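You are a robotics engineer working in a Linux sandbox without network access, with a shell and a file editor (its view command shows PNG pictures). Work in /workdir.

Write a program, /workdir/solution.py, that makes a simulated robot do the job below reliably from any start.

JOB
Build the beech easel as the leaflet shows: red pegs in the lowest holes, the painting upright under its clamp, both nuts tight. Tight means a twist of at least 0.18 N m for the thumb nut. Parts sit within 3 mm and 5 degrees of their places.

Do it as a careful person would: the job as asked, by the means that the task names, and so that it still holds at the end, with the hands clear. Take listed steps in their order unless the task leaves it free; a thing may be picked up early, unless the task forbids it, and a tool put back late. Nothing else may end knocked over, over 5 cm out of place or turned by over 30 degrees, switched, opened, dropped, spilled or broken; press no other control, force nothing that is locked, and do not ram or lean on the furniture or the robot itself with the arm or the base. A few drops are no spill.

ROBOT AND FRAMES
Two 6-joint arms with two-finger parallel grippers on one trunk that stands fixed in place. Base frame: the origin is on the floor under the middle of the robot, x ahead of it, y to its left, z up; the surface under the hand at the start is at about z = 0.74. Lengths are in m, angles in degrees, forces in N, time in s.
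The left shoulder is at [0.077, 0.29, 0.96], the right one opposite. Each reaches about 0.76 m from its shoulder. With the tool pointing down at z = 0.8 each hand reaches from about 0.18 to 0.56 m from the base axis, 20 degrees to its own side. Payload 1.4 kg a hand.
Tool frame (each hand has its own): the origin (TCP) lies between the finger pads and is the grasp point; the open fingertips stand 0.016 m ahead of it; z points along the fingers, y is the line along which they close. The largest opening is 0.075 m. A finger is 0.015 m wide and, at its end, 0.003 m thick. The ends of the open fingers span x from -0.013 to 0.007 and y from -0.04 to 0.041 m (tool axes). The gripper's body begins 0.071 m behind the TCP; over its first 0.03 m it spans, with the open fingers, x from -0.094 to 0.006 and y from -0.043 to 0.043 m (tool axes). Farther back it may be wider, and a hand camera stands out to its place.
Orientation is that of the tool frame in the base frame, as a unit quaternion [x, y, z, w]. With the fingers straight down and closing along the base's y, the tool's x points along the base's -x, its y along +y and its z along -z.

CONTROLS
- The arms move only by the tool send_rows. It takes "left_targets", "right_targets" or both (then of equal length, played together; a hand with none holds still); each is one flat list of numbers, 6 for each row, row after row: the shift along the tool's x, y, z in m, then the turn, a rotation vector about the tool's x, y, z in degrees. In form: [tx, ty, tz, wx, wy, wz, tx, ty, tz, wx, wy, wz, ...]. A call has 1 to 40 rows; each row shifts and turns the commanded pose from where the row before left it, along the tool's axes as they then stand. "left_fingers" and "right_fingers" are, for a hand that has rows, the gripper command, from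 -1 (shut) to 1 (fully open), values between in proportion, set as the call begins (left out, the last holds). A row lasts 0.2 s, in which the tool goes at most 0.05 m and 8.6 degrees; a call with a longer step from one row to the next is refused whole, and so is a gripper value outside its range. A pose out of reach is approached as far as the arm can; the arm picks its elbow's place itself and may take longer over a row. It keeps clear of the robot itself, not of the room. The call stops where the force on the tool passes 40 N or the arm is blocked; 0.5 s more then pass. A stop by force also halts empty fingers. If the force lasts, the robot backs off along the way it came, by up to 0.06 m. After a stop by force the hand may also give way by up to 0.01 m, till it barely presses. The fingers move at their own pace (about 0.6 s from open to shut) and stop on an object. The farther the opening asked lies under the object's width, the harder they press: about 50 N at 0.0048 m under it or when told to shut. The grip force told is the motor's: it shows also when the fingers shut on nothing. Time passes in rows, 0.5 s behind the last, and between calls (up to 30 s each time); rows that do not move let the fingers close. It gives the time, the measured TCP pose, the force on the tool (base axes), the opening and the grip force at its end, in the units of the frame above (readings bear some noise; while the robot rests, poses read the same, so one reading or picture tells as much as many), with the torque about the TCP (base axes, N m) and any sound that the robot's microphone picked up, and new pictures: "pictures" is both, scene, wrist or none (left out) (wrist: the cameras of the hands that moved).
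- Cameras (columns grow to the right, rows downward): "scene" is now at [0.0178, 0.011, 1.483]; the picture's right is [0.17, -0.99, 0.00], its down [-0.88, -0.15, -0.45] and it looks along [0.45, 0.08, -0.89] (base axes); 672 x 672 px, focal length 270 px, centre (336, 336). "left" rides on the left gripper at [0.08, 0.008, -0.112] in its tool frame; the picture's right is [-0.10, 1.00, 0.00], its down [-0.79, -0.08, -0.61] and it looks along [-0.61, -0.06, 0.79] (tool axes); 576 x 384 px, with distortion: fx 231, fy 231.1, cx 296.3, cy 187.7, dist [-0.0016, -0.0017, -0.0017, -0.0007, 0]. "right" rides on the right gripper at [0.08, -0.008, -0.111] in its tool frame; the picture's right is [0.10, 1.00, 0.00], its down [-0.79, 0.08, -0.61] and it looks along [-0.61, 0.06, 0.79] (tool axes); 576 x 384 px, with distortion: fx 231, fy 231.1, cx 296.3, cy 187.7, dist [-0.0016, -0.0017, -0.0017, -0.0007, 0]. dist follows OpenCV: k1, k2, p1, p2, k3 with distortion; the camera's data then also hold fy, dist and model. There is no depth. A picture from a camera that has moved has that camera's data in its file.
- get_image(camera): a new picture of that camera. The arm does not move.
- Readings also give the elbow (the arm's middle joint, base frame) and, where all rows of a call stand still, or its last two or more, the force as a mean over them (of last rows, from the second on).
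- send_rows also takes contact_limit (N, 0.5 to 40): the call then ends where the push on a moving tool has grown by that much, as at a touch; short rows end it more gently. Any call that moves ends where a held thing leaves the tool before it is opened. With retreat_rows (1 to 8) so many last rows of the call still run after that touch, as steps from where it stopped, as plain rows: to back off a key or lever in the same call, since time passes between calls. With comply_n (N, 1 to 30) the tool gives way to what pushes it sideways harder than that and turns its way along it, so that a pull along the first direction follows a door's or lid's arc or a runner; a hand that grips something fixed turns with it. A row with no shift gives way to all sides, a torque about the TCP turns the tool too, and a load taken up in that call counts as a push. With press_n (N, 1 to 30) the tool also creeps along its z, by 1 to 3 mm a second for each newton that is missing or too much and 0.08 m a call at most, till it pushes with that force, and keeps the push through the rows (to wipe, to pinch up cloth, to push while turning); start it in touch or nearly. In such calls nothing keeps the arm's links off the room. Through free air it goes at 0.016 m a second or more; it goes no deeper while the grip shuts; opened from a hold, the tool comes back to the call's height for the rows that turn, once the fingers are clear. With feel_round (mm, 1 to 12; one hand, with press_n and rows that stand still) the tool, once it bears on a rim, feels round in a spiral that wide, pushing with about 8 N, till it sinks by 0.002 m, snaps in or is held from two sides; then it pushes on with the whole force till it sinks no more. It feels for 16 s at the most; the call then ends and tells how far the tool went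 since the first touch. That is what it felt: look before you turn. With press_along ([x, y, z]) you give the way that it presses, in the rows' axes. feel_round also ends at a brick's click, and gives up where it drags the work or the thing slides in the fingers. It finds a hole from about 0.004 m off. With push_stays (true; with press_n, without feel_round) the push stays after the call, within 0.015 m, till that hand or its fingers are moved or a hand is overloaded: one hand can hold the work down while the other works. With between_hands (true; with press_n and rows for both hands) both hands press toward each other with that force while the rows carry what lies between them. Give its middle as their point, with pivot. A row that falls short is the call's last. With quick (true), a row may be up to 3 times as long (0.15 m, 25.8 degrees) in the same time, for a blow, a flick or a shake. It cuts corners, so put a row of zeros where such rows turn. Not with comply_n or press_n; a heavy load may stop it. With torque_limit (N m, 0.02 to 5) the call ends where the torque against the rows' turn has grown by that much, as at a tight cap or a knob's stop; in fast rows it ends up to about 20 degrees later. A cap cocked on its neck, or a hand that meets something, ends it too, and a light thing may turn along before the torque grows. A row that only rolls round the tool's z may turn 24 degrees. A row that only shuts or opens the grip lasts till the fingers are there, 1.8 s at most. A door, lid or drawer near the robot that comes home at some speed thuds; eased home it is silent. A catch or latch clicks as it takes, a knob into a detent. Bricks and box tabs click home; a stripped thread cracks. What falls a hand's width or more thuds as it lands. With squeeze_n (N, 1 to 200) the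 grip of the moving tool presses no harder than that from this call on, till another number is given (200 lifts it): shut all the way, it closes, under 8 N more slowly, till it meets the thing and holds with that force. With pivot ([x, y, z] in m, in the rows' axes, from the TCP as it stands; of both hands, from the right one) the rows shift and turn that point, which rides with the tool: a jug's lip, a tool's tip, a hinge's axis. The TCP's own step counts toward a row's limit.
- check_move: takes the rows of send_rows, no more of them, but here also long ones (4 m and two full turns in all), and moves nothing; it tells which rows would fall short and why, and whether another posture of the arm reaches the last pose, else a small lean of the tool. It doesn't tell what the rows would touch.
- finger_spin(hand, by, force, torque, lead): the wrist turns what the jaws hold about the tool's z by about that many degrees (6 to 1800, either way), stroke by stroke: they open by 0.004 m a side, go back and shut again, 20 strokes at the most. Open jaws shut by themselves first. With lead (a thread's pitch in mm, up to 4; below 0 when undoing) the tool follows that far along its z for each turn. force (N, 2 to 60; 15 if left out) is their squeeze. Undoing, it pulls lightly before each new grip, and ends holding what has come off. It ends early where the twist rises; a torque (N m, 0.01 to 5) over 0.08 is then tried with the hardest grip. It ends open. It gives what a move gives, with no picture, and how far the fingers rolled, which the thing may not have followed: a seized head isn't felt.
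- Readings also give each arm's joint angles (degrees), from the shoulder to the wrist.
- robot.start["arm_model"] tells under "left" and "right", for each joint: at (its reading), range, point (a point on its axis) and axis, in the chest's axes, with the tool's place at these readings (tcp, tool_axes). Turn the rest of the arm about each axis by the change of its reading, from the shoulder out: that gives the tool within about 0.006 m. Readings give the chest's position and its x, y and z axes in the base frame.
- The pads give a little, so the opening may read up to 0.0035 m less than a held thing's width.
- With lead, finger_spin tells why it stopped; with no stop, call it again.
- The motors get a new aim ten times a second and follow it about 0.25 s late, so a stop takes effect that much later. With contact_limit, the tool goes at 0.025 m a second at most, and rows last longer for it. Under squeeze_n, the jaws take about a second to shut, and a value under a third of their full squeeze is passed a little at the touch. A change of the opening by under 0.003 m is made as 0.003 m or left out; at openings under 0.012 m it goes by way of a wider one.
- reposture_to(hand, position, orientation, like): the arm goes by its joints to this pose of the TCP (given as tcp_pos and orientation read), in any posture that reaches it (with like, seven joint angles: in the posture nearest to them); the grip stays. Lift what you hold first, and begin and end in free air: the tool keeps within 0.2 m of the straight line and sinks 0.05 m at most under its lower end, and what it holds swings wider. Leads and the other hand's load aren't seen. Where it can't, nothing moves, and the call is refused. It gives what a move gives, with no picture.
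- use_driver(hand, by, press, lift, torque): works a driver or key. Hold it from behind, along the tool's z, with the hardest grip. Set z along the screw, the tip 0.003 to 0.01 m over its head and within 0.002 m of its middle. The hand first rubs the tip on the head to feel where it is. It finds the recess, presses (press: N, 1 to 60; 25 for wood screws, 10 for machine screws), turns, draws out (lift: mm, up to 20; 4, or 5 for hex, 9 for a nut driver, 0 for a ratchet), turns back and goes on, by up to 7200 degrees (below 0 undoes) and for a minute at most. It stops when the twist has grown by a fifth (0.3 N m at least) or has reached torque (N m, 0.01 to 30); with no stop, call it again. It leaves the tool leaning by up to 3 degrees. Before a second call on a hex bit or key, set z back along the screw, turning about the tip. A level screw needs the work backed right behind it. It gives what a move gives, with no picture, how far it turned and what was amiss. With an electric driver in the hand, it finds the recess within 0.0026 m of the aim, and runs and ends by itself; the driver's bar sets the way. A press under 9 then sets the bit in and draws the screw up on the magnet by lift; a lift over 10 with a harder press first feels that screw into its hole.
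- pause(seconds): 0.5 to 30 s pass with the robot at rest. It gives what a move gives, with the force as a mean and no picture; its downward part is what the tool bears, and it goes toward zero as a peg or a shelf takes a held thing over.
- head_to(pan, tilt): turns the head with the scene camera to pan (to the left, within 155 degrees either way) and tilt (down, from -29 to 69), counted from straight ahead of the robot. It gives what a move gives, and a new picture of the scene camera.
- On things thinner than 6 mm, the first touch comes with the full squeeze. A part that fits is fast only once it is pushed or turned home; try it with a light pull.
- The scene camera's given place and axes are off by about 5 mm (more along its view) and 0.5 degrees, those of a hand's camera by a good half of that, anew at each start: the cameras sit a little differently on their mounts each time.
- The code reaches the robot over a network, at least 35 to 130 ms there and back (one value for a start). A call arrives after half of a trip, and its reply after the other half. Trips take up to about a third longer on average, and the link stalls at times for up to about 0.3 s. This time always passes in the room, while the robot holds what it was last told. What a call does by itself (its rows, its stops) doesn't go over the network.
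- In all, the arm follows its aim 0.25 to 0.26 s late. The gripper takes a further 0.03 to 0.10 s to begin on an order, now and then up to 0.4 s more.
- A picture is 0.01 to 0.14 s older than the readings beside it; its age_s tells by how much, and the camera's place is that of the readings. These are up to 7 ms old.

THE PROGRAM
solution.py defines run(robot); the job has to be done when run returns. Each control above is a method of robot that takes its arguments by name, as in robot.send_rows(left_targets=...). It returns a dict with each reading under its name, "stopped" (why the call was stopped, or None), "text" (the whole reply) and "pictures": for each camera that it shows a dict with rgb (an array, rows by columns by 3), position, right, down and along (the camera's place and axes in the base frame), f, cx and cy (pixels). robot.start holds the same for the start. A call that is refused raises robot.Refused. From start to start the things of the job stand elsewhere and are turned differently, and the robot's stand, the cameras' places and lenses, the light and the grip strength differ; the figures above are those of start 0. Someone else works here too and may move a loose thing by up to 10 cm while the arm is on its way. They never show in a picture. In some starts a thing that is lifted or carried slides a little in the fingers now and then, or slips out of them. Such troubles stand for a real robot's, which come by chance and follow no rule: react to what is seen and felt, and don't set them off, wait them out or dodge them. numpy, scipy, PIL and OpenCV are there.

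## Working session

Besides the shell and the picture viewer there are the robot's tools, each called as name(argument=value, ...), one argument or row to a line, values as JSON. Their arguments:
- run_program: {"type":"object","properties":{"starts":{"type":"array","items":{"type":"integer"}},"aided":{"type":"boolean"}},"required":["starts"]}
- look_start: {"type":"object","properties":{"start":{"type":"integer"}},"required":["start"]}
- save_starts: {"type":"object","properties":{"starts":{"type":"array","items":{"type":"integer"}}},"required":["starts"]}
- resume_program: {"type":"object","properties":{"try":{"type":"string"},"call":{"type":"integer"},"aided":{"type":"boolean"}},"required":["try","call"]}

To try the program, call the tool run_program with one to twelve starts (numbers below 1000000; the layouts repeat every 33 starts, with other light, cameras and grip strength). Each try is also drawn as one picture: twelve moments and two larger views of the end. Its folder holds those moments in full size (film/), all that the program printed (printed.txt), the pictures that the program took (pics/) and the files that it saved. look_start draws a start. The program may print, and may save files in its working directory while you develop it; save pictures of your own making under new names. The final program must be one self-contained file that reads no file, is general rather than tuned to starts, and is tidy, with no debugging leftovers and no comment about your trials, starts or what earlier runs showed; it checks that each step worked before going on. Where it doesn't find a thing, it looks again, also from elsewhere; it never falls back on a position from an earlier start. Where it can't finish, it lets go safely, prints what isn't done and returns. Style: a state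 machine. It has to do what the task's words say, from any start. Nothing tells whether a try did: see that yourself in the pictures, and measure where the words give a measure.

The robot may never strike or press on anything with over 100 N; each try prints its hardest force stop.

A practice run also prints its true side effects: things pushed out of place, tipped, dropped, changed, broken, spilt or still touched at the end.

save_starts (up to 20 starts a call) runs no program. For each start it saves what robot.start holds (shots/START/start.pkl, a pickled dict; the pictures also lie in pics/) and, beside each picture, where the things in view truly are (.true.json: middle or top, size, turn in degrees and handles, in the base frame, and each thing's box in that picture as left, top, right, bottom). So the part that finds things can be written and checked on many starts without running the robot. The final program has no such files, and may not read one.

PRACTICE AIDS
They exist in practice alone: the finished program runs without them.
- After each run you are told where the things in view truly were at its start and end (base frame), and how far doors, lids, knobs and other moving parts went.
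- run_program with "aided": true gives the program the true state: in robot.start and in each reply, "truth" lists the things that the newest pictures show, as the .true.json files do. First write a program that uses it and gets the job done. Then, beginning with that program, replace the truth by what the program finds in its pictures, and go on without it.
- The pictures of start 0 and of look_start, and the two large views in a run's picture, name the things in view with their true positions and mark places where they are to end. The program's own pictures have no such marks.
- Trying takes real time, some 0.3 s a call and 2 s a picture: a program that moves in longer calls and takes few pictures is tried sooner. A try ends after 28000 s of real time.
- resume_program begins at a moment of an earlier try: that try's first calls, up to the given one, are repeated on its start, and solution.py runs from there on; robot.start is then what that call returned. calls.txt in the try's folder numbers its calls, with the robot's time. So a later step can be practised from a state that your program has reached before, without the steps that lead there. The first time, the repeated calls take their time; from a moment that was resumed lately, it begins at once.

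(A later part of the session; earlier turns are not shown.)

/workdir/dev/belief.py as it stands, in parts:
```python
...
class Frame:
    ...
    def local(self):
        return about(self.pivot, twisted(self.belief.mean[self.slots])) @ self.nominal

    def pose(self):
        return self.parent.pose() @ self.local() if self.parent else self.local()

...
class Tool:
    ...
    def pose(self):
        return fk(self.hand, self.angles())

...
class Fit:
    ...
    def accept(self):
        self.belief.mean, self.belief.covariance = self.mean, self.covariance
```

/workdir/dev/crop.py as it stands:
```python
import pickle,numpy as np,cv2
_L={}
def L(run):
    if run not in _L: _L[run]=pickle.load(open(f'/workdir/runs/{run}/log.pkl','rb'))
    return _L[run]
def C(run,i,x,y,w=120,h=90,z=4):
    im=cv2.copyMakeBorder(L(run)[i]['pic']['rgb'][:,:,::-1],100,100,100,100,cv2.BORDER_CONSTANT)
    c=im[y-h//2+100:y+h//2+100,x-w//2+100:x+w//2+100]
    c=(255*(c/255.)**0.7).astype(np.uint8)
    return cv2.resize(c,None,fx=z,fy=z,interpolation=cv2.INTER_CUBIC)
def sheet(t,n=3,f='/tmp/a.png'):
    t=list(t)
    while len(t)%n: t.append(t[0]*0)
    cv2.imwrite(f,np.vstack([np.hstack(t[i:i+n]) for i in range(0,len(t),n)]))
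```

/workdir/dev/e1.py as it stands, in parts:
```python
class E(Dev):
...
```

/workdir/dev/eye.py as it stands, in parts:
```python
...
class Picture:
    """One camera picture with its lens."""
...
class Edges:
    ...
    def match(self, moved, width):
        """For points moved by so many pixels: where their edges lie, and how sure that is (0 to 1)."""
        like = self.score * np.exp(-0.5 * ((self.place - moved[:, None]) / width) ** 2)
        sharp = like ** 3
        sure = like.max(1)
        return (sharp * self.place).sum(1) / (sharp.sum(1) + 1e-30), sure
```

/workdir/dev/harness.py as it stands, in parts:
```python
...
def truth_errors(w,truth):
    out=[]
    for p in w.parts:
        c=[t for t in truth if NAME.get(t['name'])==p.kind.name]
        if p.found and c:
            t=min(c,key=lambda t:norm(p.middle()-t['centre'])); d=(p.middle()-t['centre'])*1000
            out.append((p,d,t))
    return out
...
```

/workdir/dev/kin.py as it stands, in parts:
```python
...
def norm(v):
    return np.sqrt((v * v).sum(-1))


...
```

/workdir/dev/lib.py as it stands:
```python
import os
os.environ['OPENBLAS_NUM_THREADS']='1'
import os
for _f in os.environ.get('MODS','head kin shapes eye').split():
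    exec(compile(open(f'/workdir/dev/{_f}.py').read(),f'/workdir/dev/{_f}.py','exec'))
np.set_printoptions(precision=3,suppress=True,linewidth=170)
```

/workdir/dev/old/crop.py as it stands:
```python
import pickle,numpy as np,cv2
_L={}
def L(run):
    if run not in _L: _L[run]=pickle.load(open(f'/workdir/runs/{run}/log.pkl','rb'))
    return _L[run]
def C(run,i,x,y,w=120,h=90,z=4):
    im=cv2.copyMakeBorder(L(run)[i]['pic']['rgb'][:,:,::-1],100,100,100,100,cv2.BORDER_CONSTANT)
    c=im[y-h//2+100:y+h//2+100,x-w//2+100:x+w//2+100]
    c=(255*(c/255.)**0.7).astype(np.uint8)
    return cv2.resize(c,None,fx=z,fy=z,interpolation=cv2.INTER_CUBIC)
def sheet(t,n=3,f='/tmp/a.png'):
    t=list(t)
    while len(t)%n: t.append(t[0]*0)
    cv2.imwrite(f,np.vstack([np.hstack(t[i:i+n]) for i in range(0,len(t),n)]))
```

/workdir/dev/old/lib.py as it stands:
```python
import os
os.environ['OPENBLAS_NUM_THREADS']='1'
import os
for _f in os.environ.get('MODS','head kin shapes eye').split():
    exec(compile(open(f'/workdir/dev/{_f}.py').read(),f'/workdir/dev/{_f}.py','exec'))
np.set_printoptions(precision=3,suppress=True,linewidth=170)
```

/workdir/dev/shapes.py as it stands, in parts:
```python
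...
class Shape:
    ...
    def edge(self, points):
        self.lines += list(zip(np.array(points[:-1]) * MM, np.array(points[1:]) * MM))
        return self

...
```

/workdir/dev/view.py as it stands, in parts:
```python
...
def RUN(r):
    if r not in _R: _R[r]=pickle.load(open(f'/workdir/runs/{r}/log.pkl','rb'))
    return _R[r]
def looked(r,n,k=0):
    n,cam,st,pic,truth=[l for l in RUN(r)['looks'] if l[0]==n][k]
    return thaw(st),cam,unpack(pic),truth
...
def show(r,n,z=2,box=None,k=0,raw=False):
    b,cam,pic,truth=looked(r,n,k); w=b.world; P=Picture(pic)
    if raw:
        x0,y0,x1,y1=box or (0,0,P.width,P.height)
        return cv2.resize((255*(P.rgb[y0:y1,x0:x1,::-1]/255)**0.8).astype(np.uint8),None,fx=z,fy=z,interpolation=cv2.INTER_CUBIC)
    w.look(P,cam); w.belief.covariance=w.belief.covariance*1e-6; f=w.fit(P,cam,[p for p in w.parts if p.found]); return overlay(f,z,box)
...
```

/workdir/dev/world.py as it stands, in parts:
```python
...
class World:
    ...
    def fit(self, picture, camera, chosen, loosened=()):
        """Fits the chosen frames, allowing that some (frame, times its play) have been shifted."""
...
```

```bash
cd /workdir; grep -v -E "taken$|^#.*(take|release|align|insert|choose|slide|look_on)|settle" runs/032_start0/printed.txt | cut -c1-130 | head -230
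```

```text
#290 756s approach peg left seat 1
  look#291 peg:0.12 peg:0.81 err [-0.8  1.2 -0.2] sill [6. 0. 0.]
  look#292 peg:0.10 peg:0.83 err [-0.9  1.2 -0.2] sill [6. 0. 0.]
  look#295 peg:0.82 err [-1.   1.  -1.5] sill [6. 0. 0.]
#295 773s offer peg left seat 1
  look#296 peg:0.75 err [-2.1 -2.7 -1.6] sill [6. 0. 0.]
  eye2#298 peg:0.75 err [-1.4 -1.1 -0.6] sill [6. 0. 0.]
  look#300 peg:0.72 err [-1.  -1.4 -0.4] sill [6. 0. 0.]
  eye2#301 peg:0.76 err [-0.8 -1.2 -0.1] sill [6. 0. 0.]
   #302 r1 -2.2 -24 -0 / 0 0 15  at -1.5 -24.5 -0.3 / 0.6 0.1 14.9  F 0 -1 -1
   #303 r1 -2.2 -20.3 -0 / 0 0 15  at -1.9 -20.7 -0.7 / 1.7 -0.6 14.7  F -1 1 0
   #304 r1 2.5 -18 0 / 0 0 15  at 1.7 -18.3 0.4 / 2.1 -0.6 14.8  F -1 0 1
   #305 r1 2 -16 0 / 0 0 7.5  at 1.1 -17 1.3 / 0.1 0.2 7.6  F 0 -1 -0
   #306 r1 0.5 -13 0 / 0 0 0  at -0.2 -12.6 0.9 / 0 0.1 0.1  F -0 0 -1
  look#307 peg:0.74 err [-1.  -0.5  0.3] sill [ 6. -0.  0.]
  eye2#308 peg:0.75 err [-1.  -0.6  0.3] sill [6. 0. 0.]
   #308 r1 SEEN h=13.9  at 1.1 -13.9 -0.1 / -0.3 0.4 0.1  F 0 1 -1
#308 810s seat peg left seat 1
  look#309 peg:0.49 err [-0.5 -1.1  0.2] sill [6. 0. 0.]
  eye2#310 peg:0.81 err [-0.5 -1.1  0.2] sill [6. 0. 0.]
   #310 r1 SEEN h=0.0  at 0.9 -0 0.1 / 0 -0 -0.2  F 0 -0 -0
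  look#312 peg:0.69 err [-0.6 -0.6 -0.7] sill [6. 1. 0.]
#313 826s approach peg right seat None
  look#314 peg:0.79 err [-2.6  1.2 -0.2] sill [6. 0. 0.]
  look#315 peg:0.73 err [-2.5  1.2 -0.2] sill [6. 0. 0.]
  look#318 peg:0.65 err [-2.4  1.5  0.5] sill [6. 0. 0.]
#318 842s lay peg right seat None
  look#320 upri:0.27 peg:0.64 err [-2.   1.4  0.4] sill [6. 0. 0.]
  look#323 upri:0.37 peg:0.75 err [-1.9  0.9 -0.2] sill [6. 0. 0.]
#323 859s approach peg right seat 0
  look#324 upri:0.25 peg:0.82 err [-1.9  0.9 -0.2] sill [5. 0. 0.]
  look#325 peg:0.77 err [-2.   0.9 -0.2] sill [5. 0. 0.]
  look#329 peg:0.81 err [-2.7  0.9 -1.3] sill [5. 0. 0.]
#329 874s offer peg right seat 0
  look#330 peg:0.70 pain:0.26 err [-0.1 -0.7 -1.4] sill [5. 0. 0.]
  eye2#332 peg:0.56 err [-2.8  0.9 -1. ] sill [7. 1. 0.]
  look#334 peg:0.66 pain:0.28 err [-0.8  0.4 -0.5] sill [6. 0. 0.]
  eye2#335 peg:0.73 err [-1.1  0.6 -0.2] sill [6. 0. 0.]
   #336 r2 2.2 -24 0 / 0 0 -15  at 1.9 -24 -0.2 / 1.2 0.9 -14.9  F -0 -0 -0
   #338 r2 2.2 -20.3 0 / 0 0 -15  at 2 -21.9 1.4 / 2.1 0.9 -14.9  F 0 -1 -0
   #340 r2 -2.5 -18 -0 / 0 0 -15  at -1 -17.8 0.5 / 3 1.4 -14.3  F -1 1 -1
   #341 r2 -2 -16 -0 / 0 0 -7.5  at -2.1 -15.4 -0.1 / 0.1 -0.1 -7.8  F 1 1 0
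   #342 r2 -0.5 -13 -0 / 0 0 0  at -2.2 -13.1 -0.5 / 0 -0.2 -0.1  F -1 2 0
  look#343 peg:0.70 pain:0.34 err [-1.2  0.4  0.2] sill [ 5. -1.  0.]
  eye2#344 peg:0.63 err [-1.4  0.4  0.1] sill [ 6. -1.  0.]
   #344 r2 SEEN h=13.3  at -0.7 -13.2 -0.3 / -0.2 -0 -0.3  F -1 1 0
#344 912s seat peg right seat 0
  look#345 peg:0.53 pain:0.30 err [-0.9  0.3 -0.5] sill [5. 0. 0.]
  eye2#346  err [-1.1  0.5 -0.6] sill [ 6. -0.  0.]
   #346 r2 SEEN h=-0.2  at 0.3 0.2 -0.8 / 0.3 -0.2 0.8  F -1 -0 0
  look#348 peg:0.60 pain:0.36 err [-0.9  1.5 -0.3] sill [ 6. -1.  0.]
#350 935s approach ledge right seat None
  look#351 ledg:0.82 err [-4.7  2.2 -0.1] sill [ 6. -1.  0.]
  look#352 ledg:0.82 err [-4.8  2.3 -0.1] sill [ 6. -1.  0.]
  look#356 ledg:0.69 err [-5.6  3.4 -0.4] sill [ 6. -1.  0.]
#356 948s lay ledge right seat None
  look#357 ledg:0.81 err [-3.1  3.6 -0.3] sill [ 6. -1.  0.]
  look#360 ledg:0.85 err [-3.6  3.5  0.3] sill [ 6. -1.  0.]
#360 960s approach ledge right seat 0
  look#362 sill:0.31 ledg:0.88 pain:0.26 err [-0.4  5.   0.3] sill [ 7. -4.  0.]
  look#363 ledg:0.71 head:0.20 err [-0.5  5.1  0.3] sill [ 7. -4.  0.]
  look#367 ledg:0.69 err [-0.3  5.4  0.8] sill [ 7. -4.  0.]
#367 988s offer ledge right seat 0
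  look#368 ledg:0.54 err [1.1 1.  0.5] sill [ 7. -2.  0.]
  eye2#369 ledg:0.69 err [0.4 1.2 0.8] sill [ 7. -2.  0.]
  look#371 ledg:0.45 err [0.5 1.2 0.2] sill [ 7. -2.  0.]
  eye2#372 ledg:0.67 err [-0.1  0.9  0.4] sill [ 7. -2.  0.]
   #373 r0 -0 -0 194.7 / 0 0 0  at -0.1 -0.2 194.9 / -0 0.7 -0.1  F 0 -1 0
   #374 r0 -0 -0 178.2 / 0 0 0  at -1.3 0.1 177.5 / 0.2 0.9 -0.2  F -1 0 -1
  look#375 ledg:0.44 err [ 0.5  0.3 -0.1] sill [ 7. -2.  0.]
  eye2#376 ledg:0.69 err [-0.1  0.   0.3] sill [ 7. -2.  0.]
   #376 r0 SEEN h=177.6  at -0.2 1.9 176.7 / 0.3 1 -0.1  F -1 1 -1
  look#378 ledg:0.49 err [-1.   0.3  0.9] sill [ 7. -2.  0.]
  eye2#379 ledg:0.70 err [-0.8  0.3  0.7] sill [ 7. -2.  0.]
   #382 r0 -0 -0 172.9 / 0 0 0  at 0.8 0.2 173.2 / 0.9 -0.5 -0  F -1 0 -1
   #383 r0 -0 -0 161.4 / 0 0 0  at -4.6 1.6 158.7 / -1.6 3.7 -0.3  F -2 0 -1
  look#384 ledg:0.44 err [-0.8 -0.2  0.8] sill [ 6. -1.  0.]
  eye2#385 ledg:0.78 err [0.9 0.1 0.4] sill [ 6. -2.  0.]
   #385 r0 SEEN h=161.7  at -0.1 -0.5 157.8 / -1.7 4 -0.2  F -1 1 -1
   #387 r0 -0 -0 161.7 / 0 0 0  at -1.2 -0.9 160.3 / 0.8 0 -0.1  F -1 -0 -1
  look#388 ledg:0.56 pain:0.33 err [0.1 0.4 1. ] sill [ 6. -2.  0.]
  eye2#389 ledg:0.70 err [0.4 0.5 0.8] sill [ 6. -2.  0.]
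   #389 r0 SEEN h=147.9  at -2.5 0.3 147.5 / 0.1 0.4 -0.2  F 0 -0 -1
   #391 r0 -0 -0 147.9 / 0 0 0  at -1.7 -1.4 147.6 / -0.6 0.4 -0.2  F -1 -0 -0
  look#392 ledg:0.53 pain:0.33 err [-0.2  0.   0.6] sill [ 6. -1.  0.]
  eye2#393 upri:0.39 ledg:0.74 err [-0.5  0.1  0.4] sill [ 6. -1.  0.]
   #393 r0 SEEN h=134.3  at -1.3 1.5 134.1 / 0.2 0.2 0.1  F -1 -0 -2
   #395 r0 -0 -0 134.3 / 0 0 0  at -1.7 0.8 133 / -0.1 0.6 -0.1  F 0 1 -1
  look#396 ledg:0.51 pain:0.29 err [-0.8  0.4  0.7] sill [ 6. -1.  0.]
  eye2#397 upri:0.39 ledg:0.72 err [-0.7  0.5  0.6] sill [ 6. -1.  0.]
   #397 r0 SEEN h=108.8  at -0.9 1.1 108.3 / 0.6 0.4 0.1  F 0 0 -1
   #399 r0 -0 -0 108.8 / 0 0 0  at -0.6 0.4 108.6 / 0.5 0.4 -0  F -0 1 -0
  look#400 ledg:0.51 pain:0.32 err [-0.5  0.1  0.9] sill [ 6. -1.  0.]
  eye2#401 ledg:0.90 err [0.2 0.4 0.5] sill [ 6. -2.  0.]
   #401 r0 SEEN h=83.7  at -0.9 0.4 83.2 / 0.5 0.5 0.1  F -0 1 -2
   #402 r0 -0 -0 83.7 / 0 0 0  at -0.1 -0.4 84.1 / 0.3 0.3 0.1  F 0 0 -1
  look#403 ledg:0.68 pain:0.27 err [ 0.1 -0.   0.4] sill [ 6. -1.  0.]
  eye2#404 ledg:0.93 err [0.4 0.2 0.3] sill [ 5. -2.  0.]
   #404 r0 SEEN h=57.1  at -0.7 0.1 56.2 / 0.6 0.9 -0.1  F 2 -1 -1
   #406 r0 -0 -0 57.1 / 0 0 0  at -0.5 -0.5 56.5 / 0.4 0.8 -0.1  F -0 -0 -1
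  look#407 ledg:0.66 pain:0.29 err [-1.6  0.5  1.1] sill [ 5. -1.  0.]
  eye2#408 ledg:0.92 err [-1.5  0.6  1. ] sill [ 5. -1.  0.]
   #408 r0 SEEN h=33.9  at -0.1 1 33.5 / 0.3 0.4 0.1  F 0 -0 -1
   #409 r0 -0 -0 33.9 / 0 0 0  at -0.2 0.7 33.4 / 0.2 0.4 0  F 1 -0 -1
  look#410 ledg:0.69 pain:0.27 err [-1.8  0.7  1.2] sill [ 5. -0.  0.]
  eye2#411 ledg:0.98 err [-1.6  0.7  1.1] sill [ 5. -0.  0.]
   #411 r0 SEEN h=20.6  at -0.3 1 20.5 / 0.1 0 0.2  F 0 0 -1
#411 1072s seat ledge right seat 0
  look#412 peg:0.39 ledg:0.58 pain:0.35 err [-1.2  0.7  0.5] sill [ 5. -0.  0.]
  eye2#413  err [-1.4  0.6  0.6] sill [6. 1. 1.]
   #413 r0 SEEN h=0.6  at -0.6 -0.9 0.3 / -0.1 -0.3 -0  F -0 0 1
  look#415 peg:0.08 ledg:0.75 err [-1.3 -0.3  0.5] sill [6. 1. 1.]
#417 1094s approach painting left seat None
  look#418 pain:0.97 err [-3.3 -4.5 -0.6] sill [5. 0. 1.]
  look#419 pain:0.86 err [-3.2 -4.5 -0.6] sill [ 5. -0.  1.]
  look#423 pain:0.91 err [-11.8 -13.4 -27.3] sill [ 5. -0.  1.]
#423 1111s lay painting left seat None
  look#424 pain:0.91 err [-16.2  -7.5 -26.4] sill [ 5. -0.  1.]
  look#427 pain:0.87 err [-14.   -6.1  -0.6] sill [ 5. -0.  1.]
#427 1120s approach painting left seat 0
  look#428 pain:0.83 err [-13.6  -6.   -0.6] sill [ 5. -0.  1.]
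  look#429 pain:0.68 err [-13.9  -6.   -0.6] sill [ 5. -0.  1.]
  look#433 pain:0.54 err [ 13.3  -2.  -12.6] sill [ 5. -0.  1.]
#433 1134s offer painting left seat 0
  look#435 pain:0.74 err [-17.   -0.6  -7.6] sill [ 6. -0.  1.]
  eye2#436 pain:0.54 err [-1.5 -1.9 -2.4] sill [ 5. -0.  1.]
  look#438 pain:0.51 err [-3.1 -1.3 -1. ] sill [ 6. -0.  1.]
  eye2#439 pain:0.60 err [ 2.3 -1.3 -2.2] sill [ 6. -0.  0.]
   #441 r0 -0 -0 9.5 / 0 0 0  at 0.4 1 9.3 / 0.2 -0.1 -0.1  F -1 0 -1
   #442 r0 -0 -0 0 / 0 0 0  at 0.2 0.7 -1.3 / -0.1 0.1 0.2  F 0 0 -1
  look#443 pain:0.62 err [-4.2  0.2 -6.3] sill [6. 0. 0.]
  eye2#444 pain:0.39 err [-5.7 -0.1 -8.2] sill [ 6. -1.  0.]
   #444 r0 SEEN h=-0.6  at -12.6 2.4 -5.8 / 0.1 5.4 1.7  F -1 -0 -1
#444 1170s seat painting left seat 0
  look#445 pain:0.68 err [ 1.4  0.7 -6.6] sill [ 6. -0.  1.]
  eye2#446 pain:0.55 err [ 4.8  0.4 -8.4] sill [ 6. -0.  1.]
   #446 r0 SEEN h=0.5  at 5.9 0.5 -0.6 / -0.2 -1.2 -0.8  F -0 0 0
  look#448 pain:0.72 err [-2.  -0.1  0.7] sill [ 6. -0.  1.]
#450 1190s approach clamp right seat 0
  look#451 clam:0.89 cup:0.35 err [-3.8  5.9 -0.7] sill [ 6. -0.  1.]
  look#452 clam:0.86 cup:0.25 err [-3.8  5.9 -0.7] sill [ 6. -0.  1.]
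  look#458 clam:0.75 err [-4.   5.8  0.4] sill [ 6. -0.  1.]
#458 1209s offer clamp right seat 0
  look#459 pain:0.40 clam:0.65 err [-0.2  1.9  0.6] sill [ 6. -0.  1.]
  eye2#460 clam:0.61 err [-1.3  0.1  1. ] sill [ 6. -1.  1.]
  look#462 clam:0.58 err [-0.   0.9 -0.4] sill [ 6. -1.  1.]
  eye2#463 clam:0.67 err [-1.5  0.5  0.7] sill [ 6. -1.  1.]
   #464 r0 -0 -0 78.7 / 0 0 0  at -0 -0.2 78.2 / 1.8 -0.7 0.2  F 1 -1 -1
   #465 r0 -0 -0 62.2 / 0 0 0  at -1.7 1 58.1 / 2.4 -0 0.2  F -2 1 -2
  look#466 clam:0.53 err [-1.3  0.1  0.9] sill [ 5. -1.  1.]
  eye2#467 clam:0.60 err [-1.6 -0.2  1. ] sill [ 5. -1.  1.]
   #467 r0 SEEN h=58.4  at -2.4 0.8 58.3 / 2.4 -0.1 0.2  F -2 2 -2
  look#469 clam:0.60 err [-0.9  1.1  0.6] sill [ 5. -1.  1.]
  eye2#470 pain:0.37 clam:0.64 err [-1.4  0.7  0.7] sill [ 5. -1.  1.]
   #472 r0 -0 -0 56.9 / 0 0 0  at -0.3 0.4 56.3 / 1.5 -1.1 0.2  F 1 -0 -1
   #473 r0 -0 -0 45.4 / 0 0 0  at -2.3 -1.2 46.4 / -2.8 2.9 -0.2  F 1 -0 0
  look#474 clam:0.66 err [-1.1  0.5  0.6] sill [ 5. -1.  1.]
  eye2#475 pain:0.35 clam:0.67 err [-0.4  0.7  0.2] sill [ 5. -2.  1.]
   #475 r0 SEEN h=48.8  at -0.3 0.1 45.8 / -2.9 3 -0.1  F 0 -1 -1
   #477 r0 -0 -0 48.8 / 0 0 0  at 0.7 1.5 48.3 / 0.9 -0.5 0.3  F -1 0 -1
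  look#478 clam:0.60 err [0.1 1.4 0.3] sill [ 6. -3.  1.]
  eye2#479 clam:0.64 err [-0.1  1.2  0.3] sill [ 6. -3.  1.]
   #479 r0 SEEN h=32.9  at -1.1 0.1 32.5 / 0.1 0.4 -0.3  F -1 0 -2
   #481 r0 -0 -0 32.9 / 0 0 0  at 0.3 -0.2 32.9 / -0.4 0.2 0.1  F -2 0 -1
  look#482 clam:0.62 err [0.4 0.9 2. ] sill [ 6. -2.  1.]
  eye2#483 clam:0.64 err [-0.5  0.8  0.2] sill [ 6. -2.  1.]
   #483 r0 SEEN h=20.7  at -0.9 0.2 20.4 / -0.1 0.3 -0.4  F -0 -0 -1
#483 1262s seat clamp right seat 0
  look#484 clam:0.52 err [0.8 2.1 0. ] sill [ 6. -4.  1.]
  eye2#485 clam:0.62 err [-0.   1.5 -0.1] sill [ 7. -2.  1.]
   #485 r0 SEEN h=2.6  at -0.1 -0.1 2.1 / -1.1 -0.4 -0.5  F -1 1 0
  look#486 clam:0.55 err [-0.5  1.5 -0.3] sill [ 6. -2.  1.]
  eye2#487 clam:0.61 err [-1.   1.2 -0.4] sill [ 6. -2.  1.]
   #487 r0 SEEN h=-0.9  at -0.5 -0.7 -1.2 / -0.8 0.2 -0.1  F 0 1 2
  look#489 clam:0.63 err [-0.2  1.9  0.1] sill [ 6. -2.  1.]
#491 1290s approach head rail left seat 0
  look#492 head:0.98 err [-2.6 -0.8 -1.3] sill [ 6. -2.  1.]
  look#493 head:0.95 err [-2.7 -0.9 -1.3] sill [ 6. -1.  1.]
  look#497 head:0.87 err [-2.7 -1.1 -1.3] sill [ 6. -1.  1.]
#497 1307s offer head rail left seat 0
  look#498 head:0.88 err [ 0.6  0.8 -1. ] sill [ 8. -2.  1.]
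  eye2#500 head:0.59 err [ 0.4  0.3 -0. ] sill [ 6. -1.  1.]
  look#502 head:0.89 err [-0.7 -0.3  0.3] sill [ 6. -1.  1.]
  eye2#503 head:0.53 err [-0.6 -0.2  0.4] sill [ 6. -1.  1.]
   #504 r0 -0 -0 24.3 / 0 0 0  at 0.3 -0.1 24.4 / 0.1 -1.9 0.1  F 1 -0 -0
   #505 r0 -0 -0 13.8 / 0 0 0  at 0.5 0.2 12.8 / 0.5 -0.1 0.2  F 0 -0 -2
  look#506 head:0.87 err [-0.1  1.   0.2] sill [ 7. -1.  1.]
  eye2#507 head:0.55 err [-0.2  0.8  0.4] sill [ 6. -1.  1.]
   #507 r0 SEEN h=12.9  at 0.7 1.9 12.7 / 0.4 -0.2 0.1  F -0 0 -1
#507 1339s seat head rail left seat 0
  look#508 head:0.74 err [-0.4  0.9 -0.5] sill [ 8. -2.  1.]
  eye2#509 upri:0.36 head:0.51 err [-0.5  0.2 -0.5] sill [ 6. -2.  1.]
   #509 r0 SEEN h=0.9  at 0.9 0.3 0.5 / 0.5 -0.4 0.1  F -0 -0 2
  look#511 head:0.79 err [-0.   0.4 -0.4] sill [ 6. -2.  1.]
#512 1356s approach nut right seat None
  look#513 nut:0.85 err [-4.5  2.9 -1.1] sill [ 6. -2.  1.]
  look#514 nut:0.81 err [-4.5  2.9 -1.1] sill [ 6. -2.  1.]
  look#517 nut:0.84 err [-3.5  3.6 -2.7] sill [ 6. -2.  1.]
#517 1372s lay nut right seat None
  look#518 nut:0.87 err [-3.2  3.4 -1.9] sill [ 6. -1.  1.]
  look#521 nut:0.84 err [-4.5  4.4 -0.7] sill [ 6. -1.  1.]
#522 1391s approach nut left seat 0
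  look#524 nut:0.79 err [-4.5  4.3 -0.7] sill [ 6. -1.  1.]
  look#525 nut:0.78 err [-4.5  4.2 -0.7] sill [ 6. -1.  1.]
  look#531 nut:0.93 err [-4.4  1.   1.6] sill [ 6. -1.  1.]
#531 1412s offer nut left seat 0
  look#532 nut:0.82 err [-0.8  0.8 -1.4] sill [ 6. -0.  1.]
  eye2#533 nut:0.47 err [-0.2  0.6 -0.2] sill [ 6. -0.  1.]
  look#535 nut:0.68 err [-0.6  0.3 -0.8] sill [ 6. -0.  1.]
  eye2#536 nut:0.44 err [-0.2  0.4 -0.3] sill [ 6. -0.  1.]
```

View /workdir/runs/032_start0/film.png

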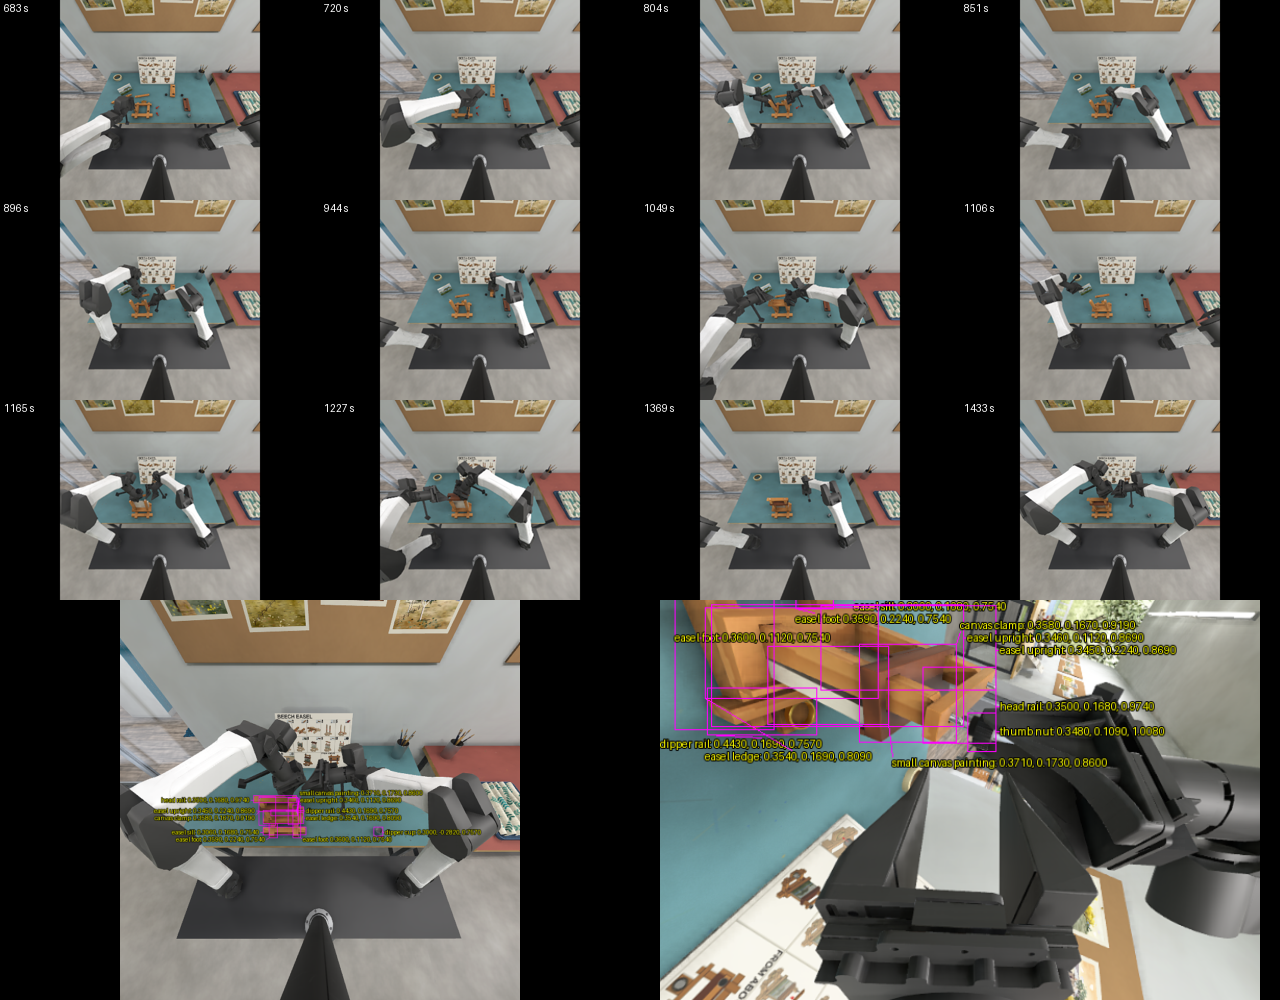

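```bash
cd /workdir/dev; python3 view.py 032_start0 423 433 436 444 446 448
```

```text
(no output)
```

View /tmp/a.png

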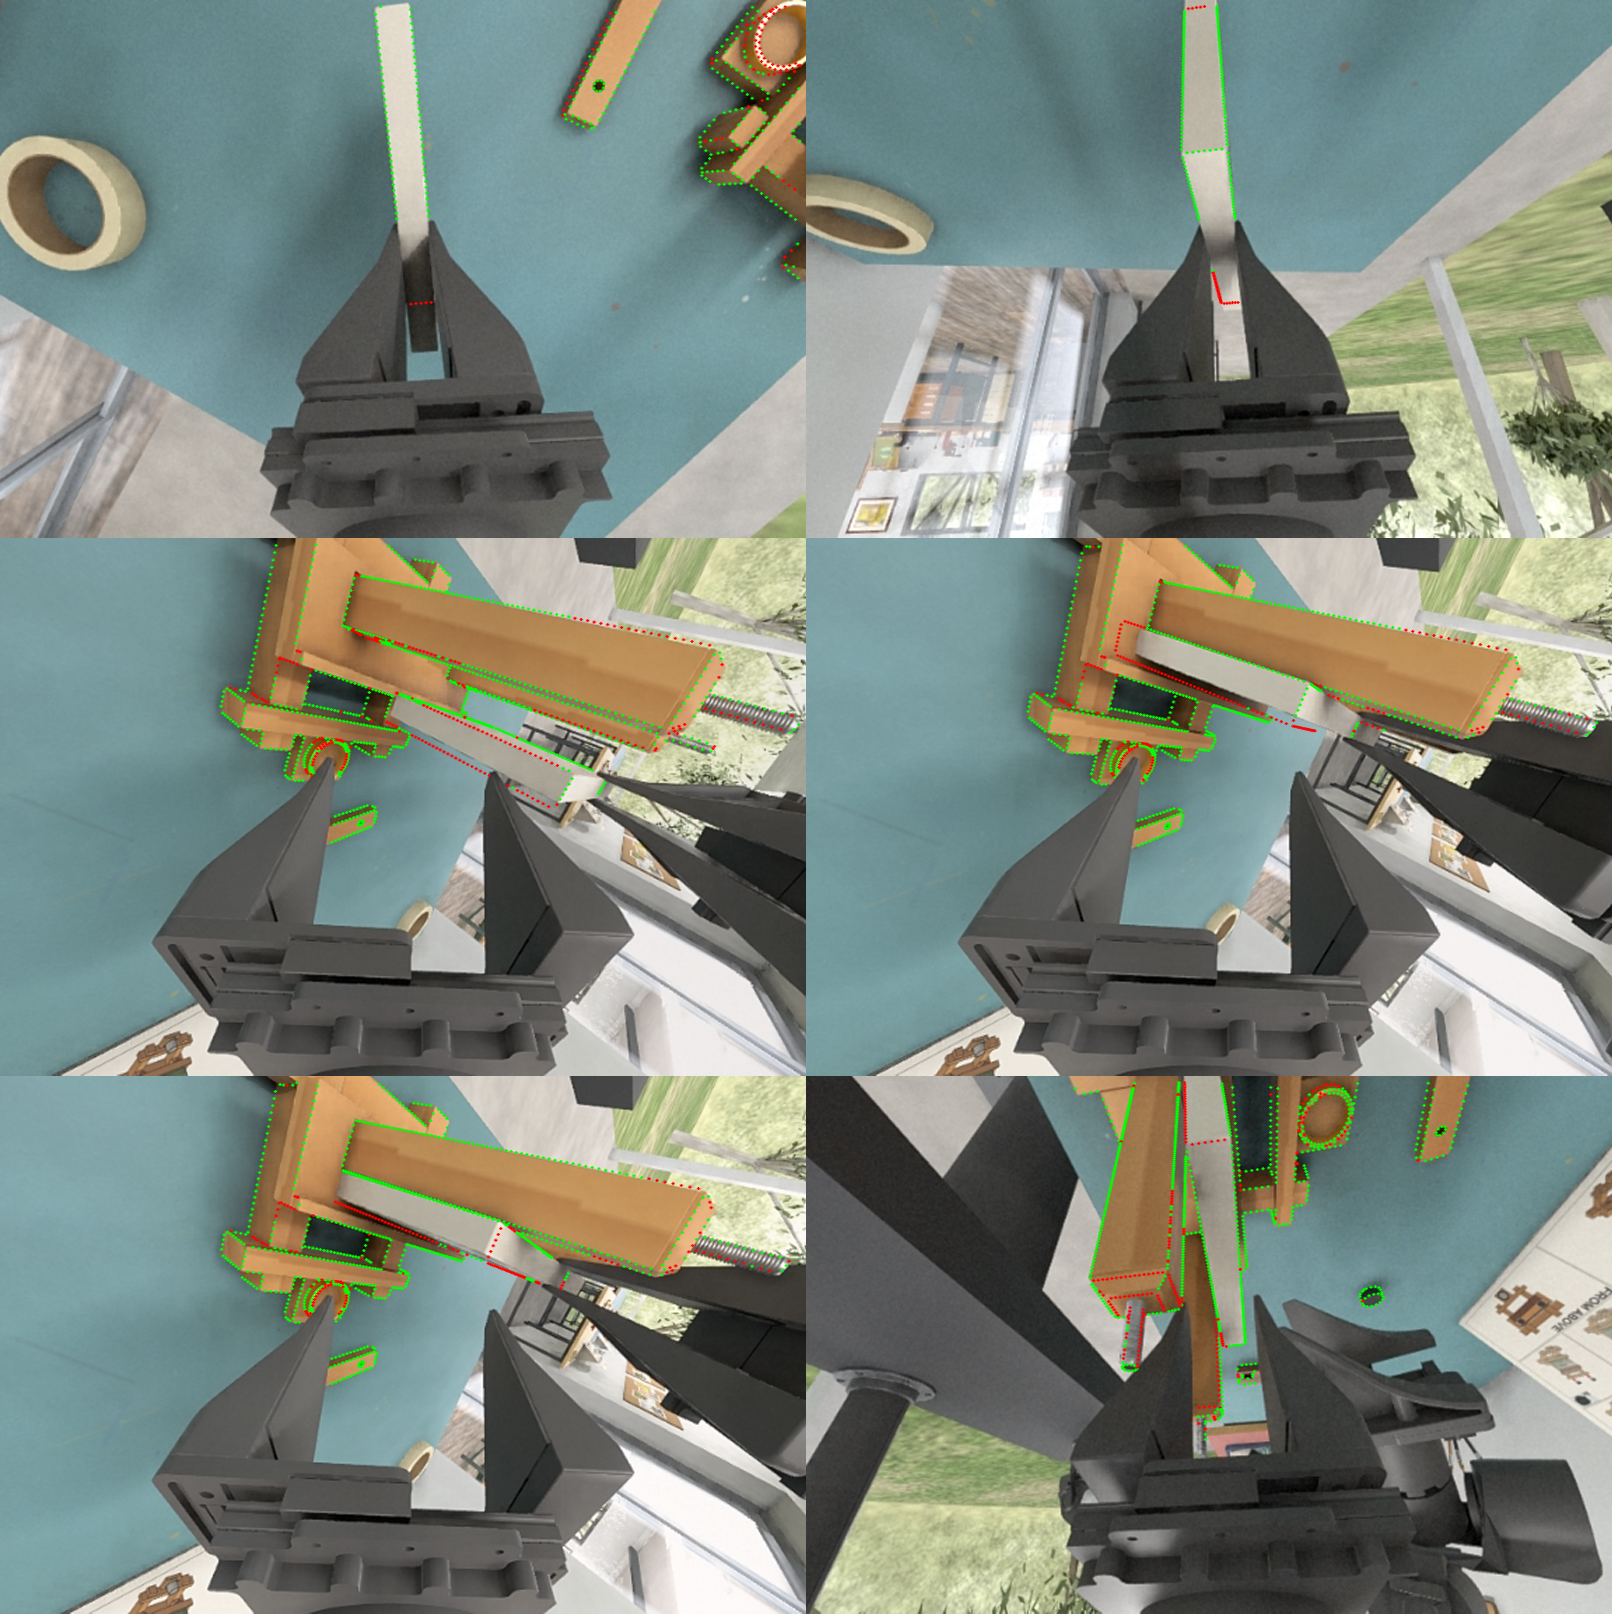

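```bash
cd /workdir/dev; cat > t_x.py <<'E'
from view import *
r='032_start0'
for n,name,kw,rep in RUN(r)['log']:
    if n in (422,423,433,295,356,458,497,531): print(n,rep['left_opening'],rep['right_opening'],rep['left_grasp_force'],rep['right_grasp_force'])
    if n in (423,433,436,444,446,448,536) and rep.get('truth'): print([(t['centre'],t['size'],t['yaw'],t.get('tilt')) for t in rep['truth'] if 'painting' in t['name']])
for n in (418,419,423,428,429,433):
    b,cam,pic,truth=looked(r,n); w=b.world; P=Picture(pic); p=[p for p in w.parts if p.kind.name=='painting'][0]
    f=w.fit(P,cam,[q for q in w.parts if q.found]); f.accept(); E=f.final
    t,s=E.match(np.zeros(len(E.pixel)),1.5); k=f.owners.index(p)
    print(n,'sup',f.support[p],[d for q,d,_ in truth_errors(w,truth) if q is p])
    for e in np.unique(E.edge[E.thing==k]):
        m=(E.edge==e); 
        if m.sum()>3:
            g=m&(s>0.2)
            print('    ',(E.local[m].mean(0)*1000).round(),m.sum(),g.sum(),'move mm',((E.gain[g]*(t[g]/norm(E.gain[g])**2)[:,None]).mean(0)@p.pose()[:3,:3]*1000).round(2) if g.any() else '')
E
python3 t_x.py
```

```text
295 0.0148 0.0396 50.4 0.0
356 0.0298 0.0555 0.0 49.8
422 0.0126 0.0697 16.0 0.0
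423 0.0125 0.0697 16.4 0.1
[([0.595, 0.383, 0.822], [0.14, 0.016, 0.1], -51.0, 0)]
433 0.0123 0.0697 17.3 0.0
[([0.484, 0.385, 0.828], [0.14, 0.016, 0.1], -79.0, 1)]
[([0.383, 0.187, 0.901], [0.14, 0.016, 0.1], 90.0, 4)]
[([0.361, 0.164, 0.866], [0.14, 0.016, 0.1], 91.0, 2)]
[([0.364, 0.167, 0.871], [0.14, 0.016, 0.1], 89.0, 6)]
[([0.365, 0.172, 0.863], [0.14, 0.016, 0.1], 89.0, 2)]
458 0.0299 0.0555 0.1 50.1
497 0.0229 0.0696 50.2 0.1
531 0.0268 0.0445 49.8 0.1
[([0.371, 0.173, 0.86], [0.14, 0.016, 0.1], 89.0, 5)]
418 sup 0.9729692465275376 [array([ 9.913, -3.297, -0.014])]
     [  0.  -8. 100.] 40 40 move mm [-0.   -0.17 -0.  ]
     [  0.   8. 100.] 40 40 move mm [0.   0.13 0.01]
     [-70.  -0. 100.] 4 4 move mm [-0.19 -0.    0.06]
     [ 70.  -0. 100.] 4 4 move mm [0.18 0.   0.07]
419 sup 0.8581943723738686 [array([ 9.924, -3.308, -0.011])]
     [  0.  -8. 100.] 49 49 move mm [-0.   -0.04  0.  ]
     [  0.   8. 100.] 49 45 move mm [0.   0.02 0.  ]
     [-70.   0. 100.] 5 3 move mm [-0.15 -0.    0.06]
     [ 70.   0. 100.] 5 5 move mm [0.11 0.   0.05]
423 sup 0.4083563493043824 [array([11.046, -3.144,  0.176])]
     [ 28.  -8. 100.] 34 34 move mm [ 0.    0.19 -0.  ]
     [ 28.   8. 100.] 34 0 move mm 
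     [-70.   1. 100.] 5 0 move mm 
428 sup 0.8312382151577593 [array([ 11.277, -13.937,   0.   ])]
     [  0.  -8. 100.] 50 50 move mm [-0.   -0.02  0.  ]
     [  0.   8. 100.] 50 50 move mm [-0.   -0.05 -0.01]
     [-70.   0. 100.] 5 0 move mm 
     [ 70.   0. 100.] 5 0 move mm 
     [70. -8. 93.] 4 4 move mm [ 0.   -0.01  0.  ]
     [70.  8. 90.] 6 0 move mm 
429 sup 0.6849939888855492 [array([ 11.299, -14.189,   0.002])]
     [ -0.  -8. 100.] 72 72 move mm [-0.   -0.11 -0.  ]
     [ -0.   8. 100.] 72 69 move mm [0.   0.08 0.02]
     [-70.  -0. 100.] 8 0 move mm 
     [ 70.  -0. 100.] 8 1 move mm [ 0.01  0.   -0.01]
     [70. -8. 75.] 25 25 move mm [-0.   -0.03  0.  ]
     [70.  8. 73.] 27 9 move mm [-0.   -0.02 -0.  ]
433 sup 0.27014586401886126 [array([ 11.472, -12.151,   1.521])]
     [ 40.  -8. 100.] 37 37 move mm [0.   0.25 0.  ]
     [ 11.   8. 100.] 54 1 move mm [0.   1.53 0.36]
     [-70.   1. 100.] 8 6 move mm [-0.03 -0.    0.09]
     [ 70.   0. 100.] 10 1 move mm [-0.14 -0.    0.1 ]
     [70. -8. 73.] 33 33 move mm [-0.   -0.05 -0.  ]
     [70.  8. 71.] 36 0 move mm 
```

```bash
cd /workdir/dev; cat > t_x.py <<'E'
from view import *
r='032_start0'
for n,name,kw,rep in RUN(r)['log']:
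    if n>=446 and rep.get('truth'):
        T={t['name']:t for t in rep['truth']}
        if 'small canvas painting' in T: print(n,[(k[-5:],t['centre'],t['yaw'],t.get('tilt')) for k,t in T.items() if k in('small canvas painting','canvas clamp','easel ledge')])
sheet([show(r,n,1.4,raw=True) for n in (460,483,487,500)],2)
E
python3 t_x.py | head -30
```

```text
446 [('ledge', [0.353, 0.168, 0.809], 90.0, 0), ('nting', [0.364, 0.167, 0.871], 89.0, 6), ('clamp', [0.425, -0.281, 0.751], -1.0, 0)]
447 [('ledge', [0.353, 0.168, 0.809], 90.0, 2), ('nting', [0.365, 0.172, 0.863], 89.0, 2), ('clamp', [0.425, -0.281, 0.751], -1.0, 0)]
448 [('ledge', [0.353, 0.168, 0.809], 90.0, 2), ('nting', [0.365, 0.172, 0.863], 89.0, 2), ('clamp', [0.425, -0.281, 0.751], -1.0, 0)]
449 [('ledge', [0.353, 0.168, 0.809], 90.0, 2), ('nting', [0.365, 0.172, 0.863], 89.0, 2), ('clamp', [0.425, -0.281, 0.751], -1.0, 0)]
450 [('ledge', [0.353, 0.168, 0.809], 90.0, 2), ('nting', [0.365, 0.172, 0.863], 89.0, 2), ('clamp', [0.425, -0.281, 0.751], -1.0, 0)]
451 [('ledge', [0.353, 0.168, 0.809], 90.0, 2), ('nting', [0.365, 0.172, 0.863], 89.0, 2), ('clamp', [0.425, -0.281, 0.751], -1.0, 0)]
452 [('ledge', [0.353, 0.168, 0.809], 90.0, 2), ('nting', [0.365, 0.172, 0.863], 89.0, 2), ('clamp', [0.425, -0.281, 0.751], -1.0, 0)]
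453 [('ledge', [0.353, 0.168, 0.809], 90.0, 2), ('nting', [0.365, 0.172, 0.863], 89.0, 2), ('clamp', [0.425, -0.281, 0.751], -1.0, 0)]
454 [('ledge', [0.353, 0.168, 0.809], 90.0, 2), ('nting', [0.365, 0.172, 0.863], 89.0, 2), ('clamp', [0.425, -0.281, 0.751], -1.0, 0)]
455 [('ledge', [0.353, 0.168, 0.809], 90.0, 2), ('nting', [0.365, 0.172, 0.863], 89.0, 2), ('clamp', [0.425, -0.281, 0.751], -1.0, 0)]
456 [('ledge', [0.353, 0.168, 0.809], 90.0, 2), ('nting', [0.365, 0.172, 0.863], 89.0, 2), ('clamp', [0.425, -0.281, 0.751], -1.0, 0)]
457 [('ledge', [0.353, 0.168, 0.809], 90.0, 2), ('nting', [0.365, 0.172, 0.863], 89.0, 2), ('clamp', [0.426, -0.279, 0.751], -2.0, 0)]
458 [('ledge', [0.353, 0.168, 0.809], 90.0, 2), ('nting', [0.365, 0.172, 0.863], 89.0, 2), ('clamp', [0.423, -0.28, 0.784], -2.0, 1)]
459 [('ledge', [0.353, 0.168, 0.809], 90.0, 2), ('nting', [0.365, 0.172, 0.863], 89.0, 2), ('clamp', [0.352, 0.166, 1.008], 89.0, 2)]
460 [('ledge', [0.353, 0.168, 0.809], 90.0, 2), ('nting', [0.365, 0.172, 0.863], 89.0, 2), ('clamp', [0.351, 0.161, 1.005], 89.0, 4)]
461 [('ledge', [0.353, 0.168, 0.809], 90.0, 2), ('nting', [0.365, 0.172, 0.863], 89.0, 2), ('clamp', [0.352, 0.161, 1.005], 89.0, 4)]
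462 [('ledge', [0.353, 0.168, 0.809], 90.0, 2), ('nting', [0.366, 0.172, 0.863], 89.0, 2), ('clamp', [0.348, 0.167, 0.992], 90.0, 1)]
463 [('ledge', [0.353, 0.168, 0.809], 90.0, 2), ('nting', [0.366, 0.172, 0.863], 89.0, 2), ('clamp', [0.348, 0.167, 0.992], 90.0, 1)]
464 [('ledge', [0.353, 0.168, 0.809], 90.0, 2), ('nting', [0.366, 0.172, 0.863], 89.0, 2), ('clamp', [0.355, 0.166, 0.997], 90.0, 2)]
465 [('ledge', [0.353, 0.168, 0.809], 90.0, 2), ('nting', [0.366, 0.172, 0.863], 89.0, 2), ('clamp', [0.353, 0.165, 0.976], 90.0, 2)]
466 [('ledge', [0.353, 0.168, 0.809], 90.0, 2), ('nting', [0.366, 0.172, 0.863], 89.0, 2), ('clamp', [0.353, 0.165, 0.976], 90.0, 2)]
467 [('ledge', [0.353, 0.168, 0.809], 90.0, 2), ('nting', [0.366, 0.172, 0.863], 89.0, 2), ('clamp', [0.353, 0.165, 0.976], 90.0, 2)]
468 [('ledge', [0.353, 0.168, 0.809], 90.0, 2), ('nting', [0.366, 0.172, 0.863], 89.0, 2), ('clamp', [0.353, 0.165, 0.976], 90.0, 2)]
469 [('ledge', [0.353, 0.168, 0.809], 90.0, 2), ('nting', [0.366, 0.172, 0.863], 89.0, 2), ('clamp', [0.355, 0.166, 0.971], 90.0, 0)]
470 [('ledge', [0.353, 0.168, 0.809], 90.0, 2), ('nting', [0.366, 0.172, 0.863], 89.0, 2), ('clamp', [0.355, 0.166, 0.971], 90.0, 0)]
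471 [('ledge', [0.353, 0.168, 0.809], 90.0, 2), ('nting', [0.366, 0.172, 0.863], 89.0, 2), ('clamp', [0.352, 0.167, 0.974], 91.0, 2)]
472 [('ledge', [0.353, 0.168, 0.809], 90.0, 2), ('nting', [0.366, 0.172, 0.863], 89.0, 2), ('clamp', [0.352, 0.168, 0.974], 91.0, 2)]
473 [('ledge', [0.353, 0.168, 0.809], 90.0, 3), ('nting', [0.367, 0.171, 0.863], 89.0, 3), ('clamp', [0.354, 0.165, 0.965], 90.0, 4)]
474 [('ledge', [0.353, 0.168, 0.809], 90.0, 3), ('nting', [0.367, 0.171, 0.863], 89.0, 3), ('clamp', [0.354, 0.165, 0.965], 90.0, 4)]
475 [('ledge', [0.353, 0.168, 0.809], 90.0, 3), ('nting', [0.367, 0.171, 0.863], 89.0, 3), ('clamp', [0.354, 0.165, 0.965], 90.0, 4)]Exception ignored on flushing sys.stdout:
BrokenPipeError: [Errno 32] Broken pipe
```

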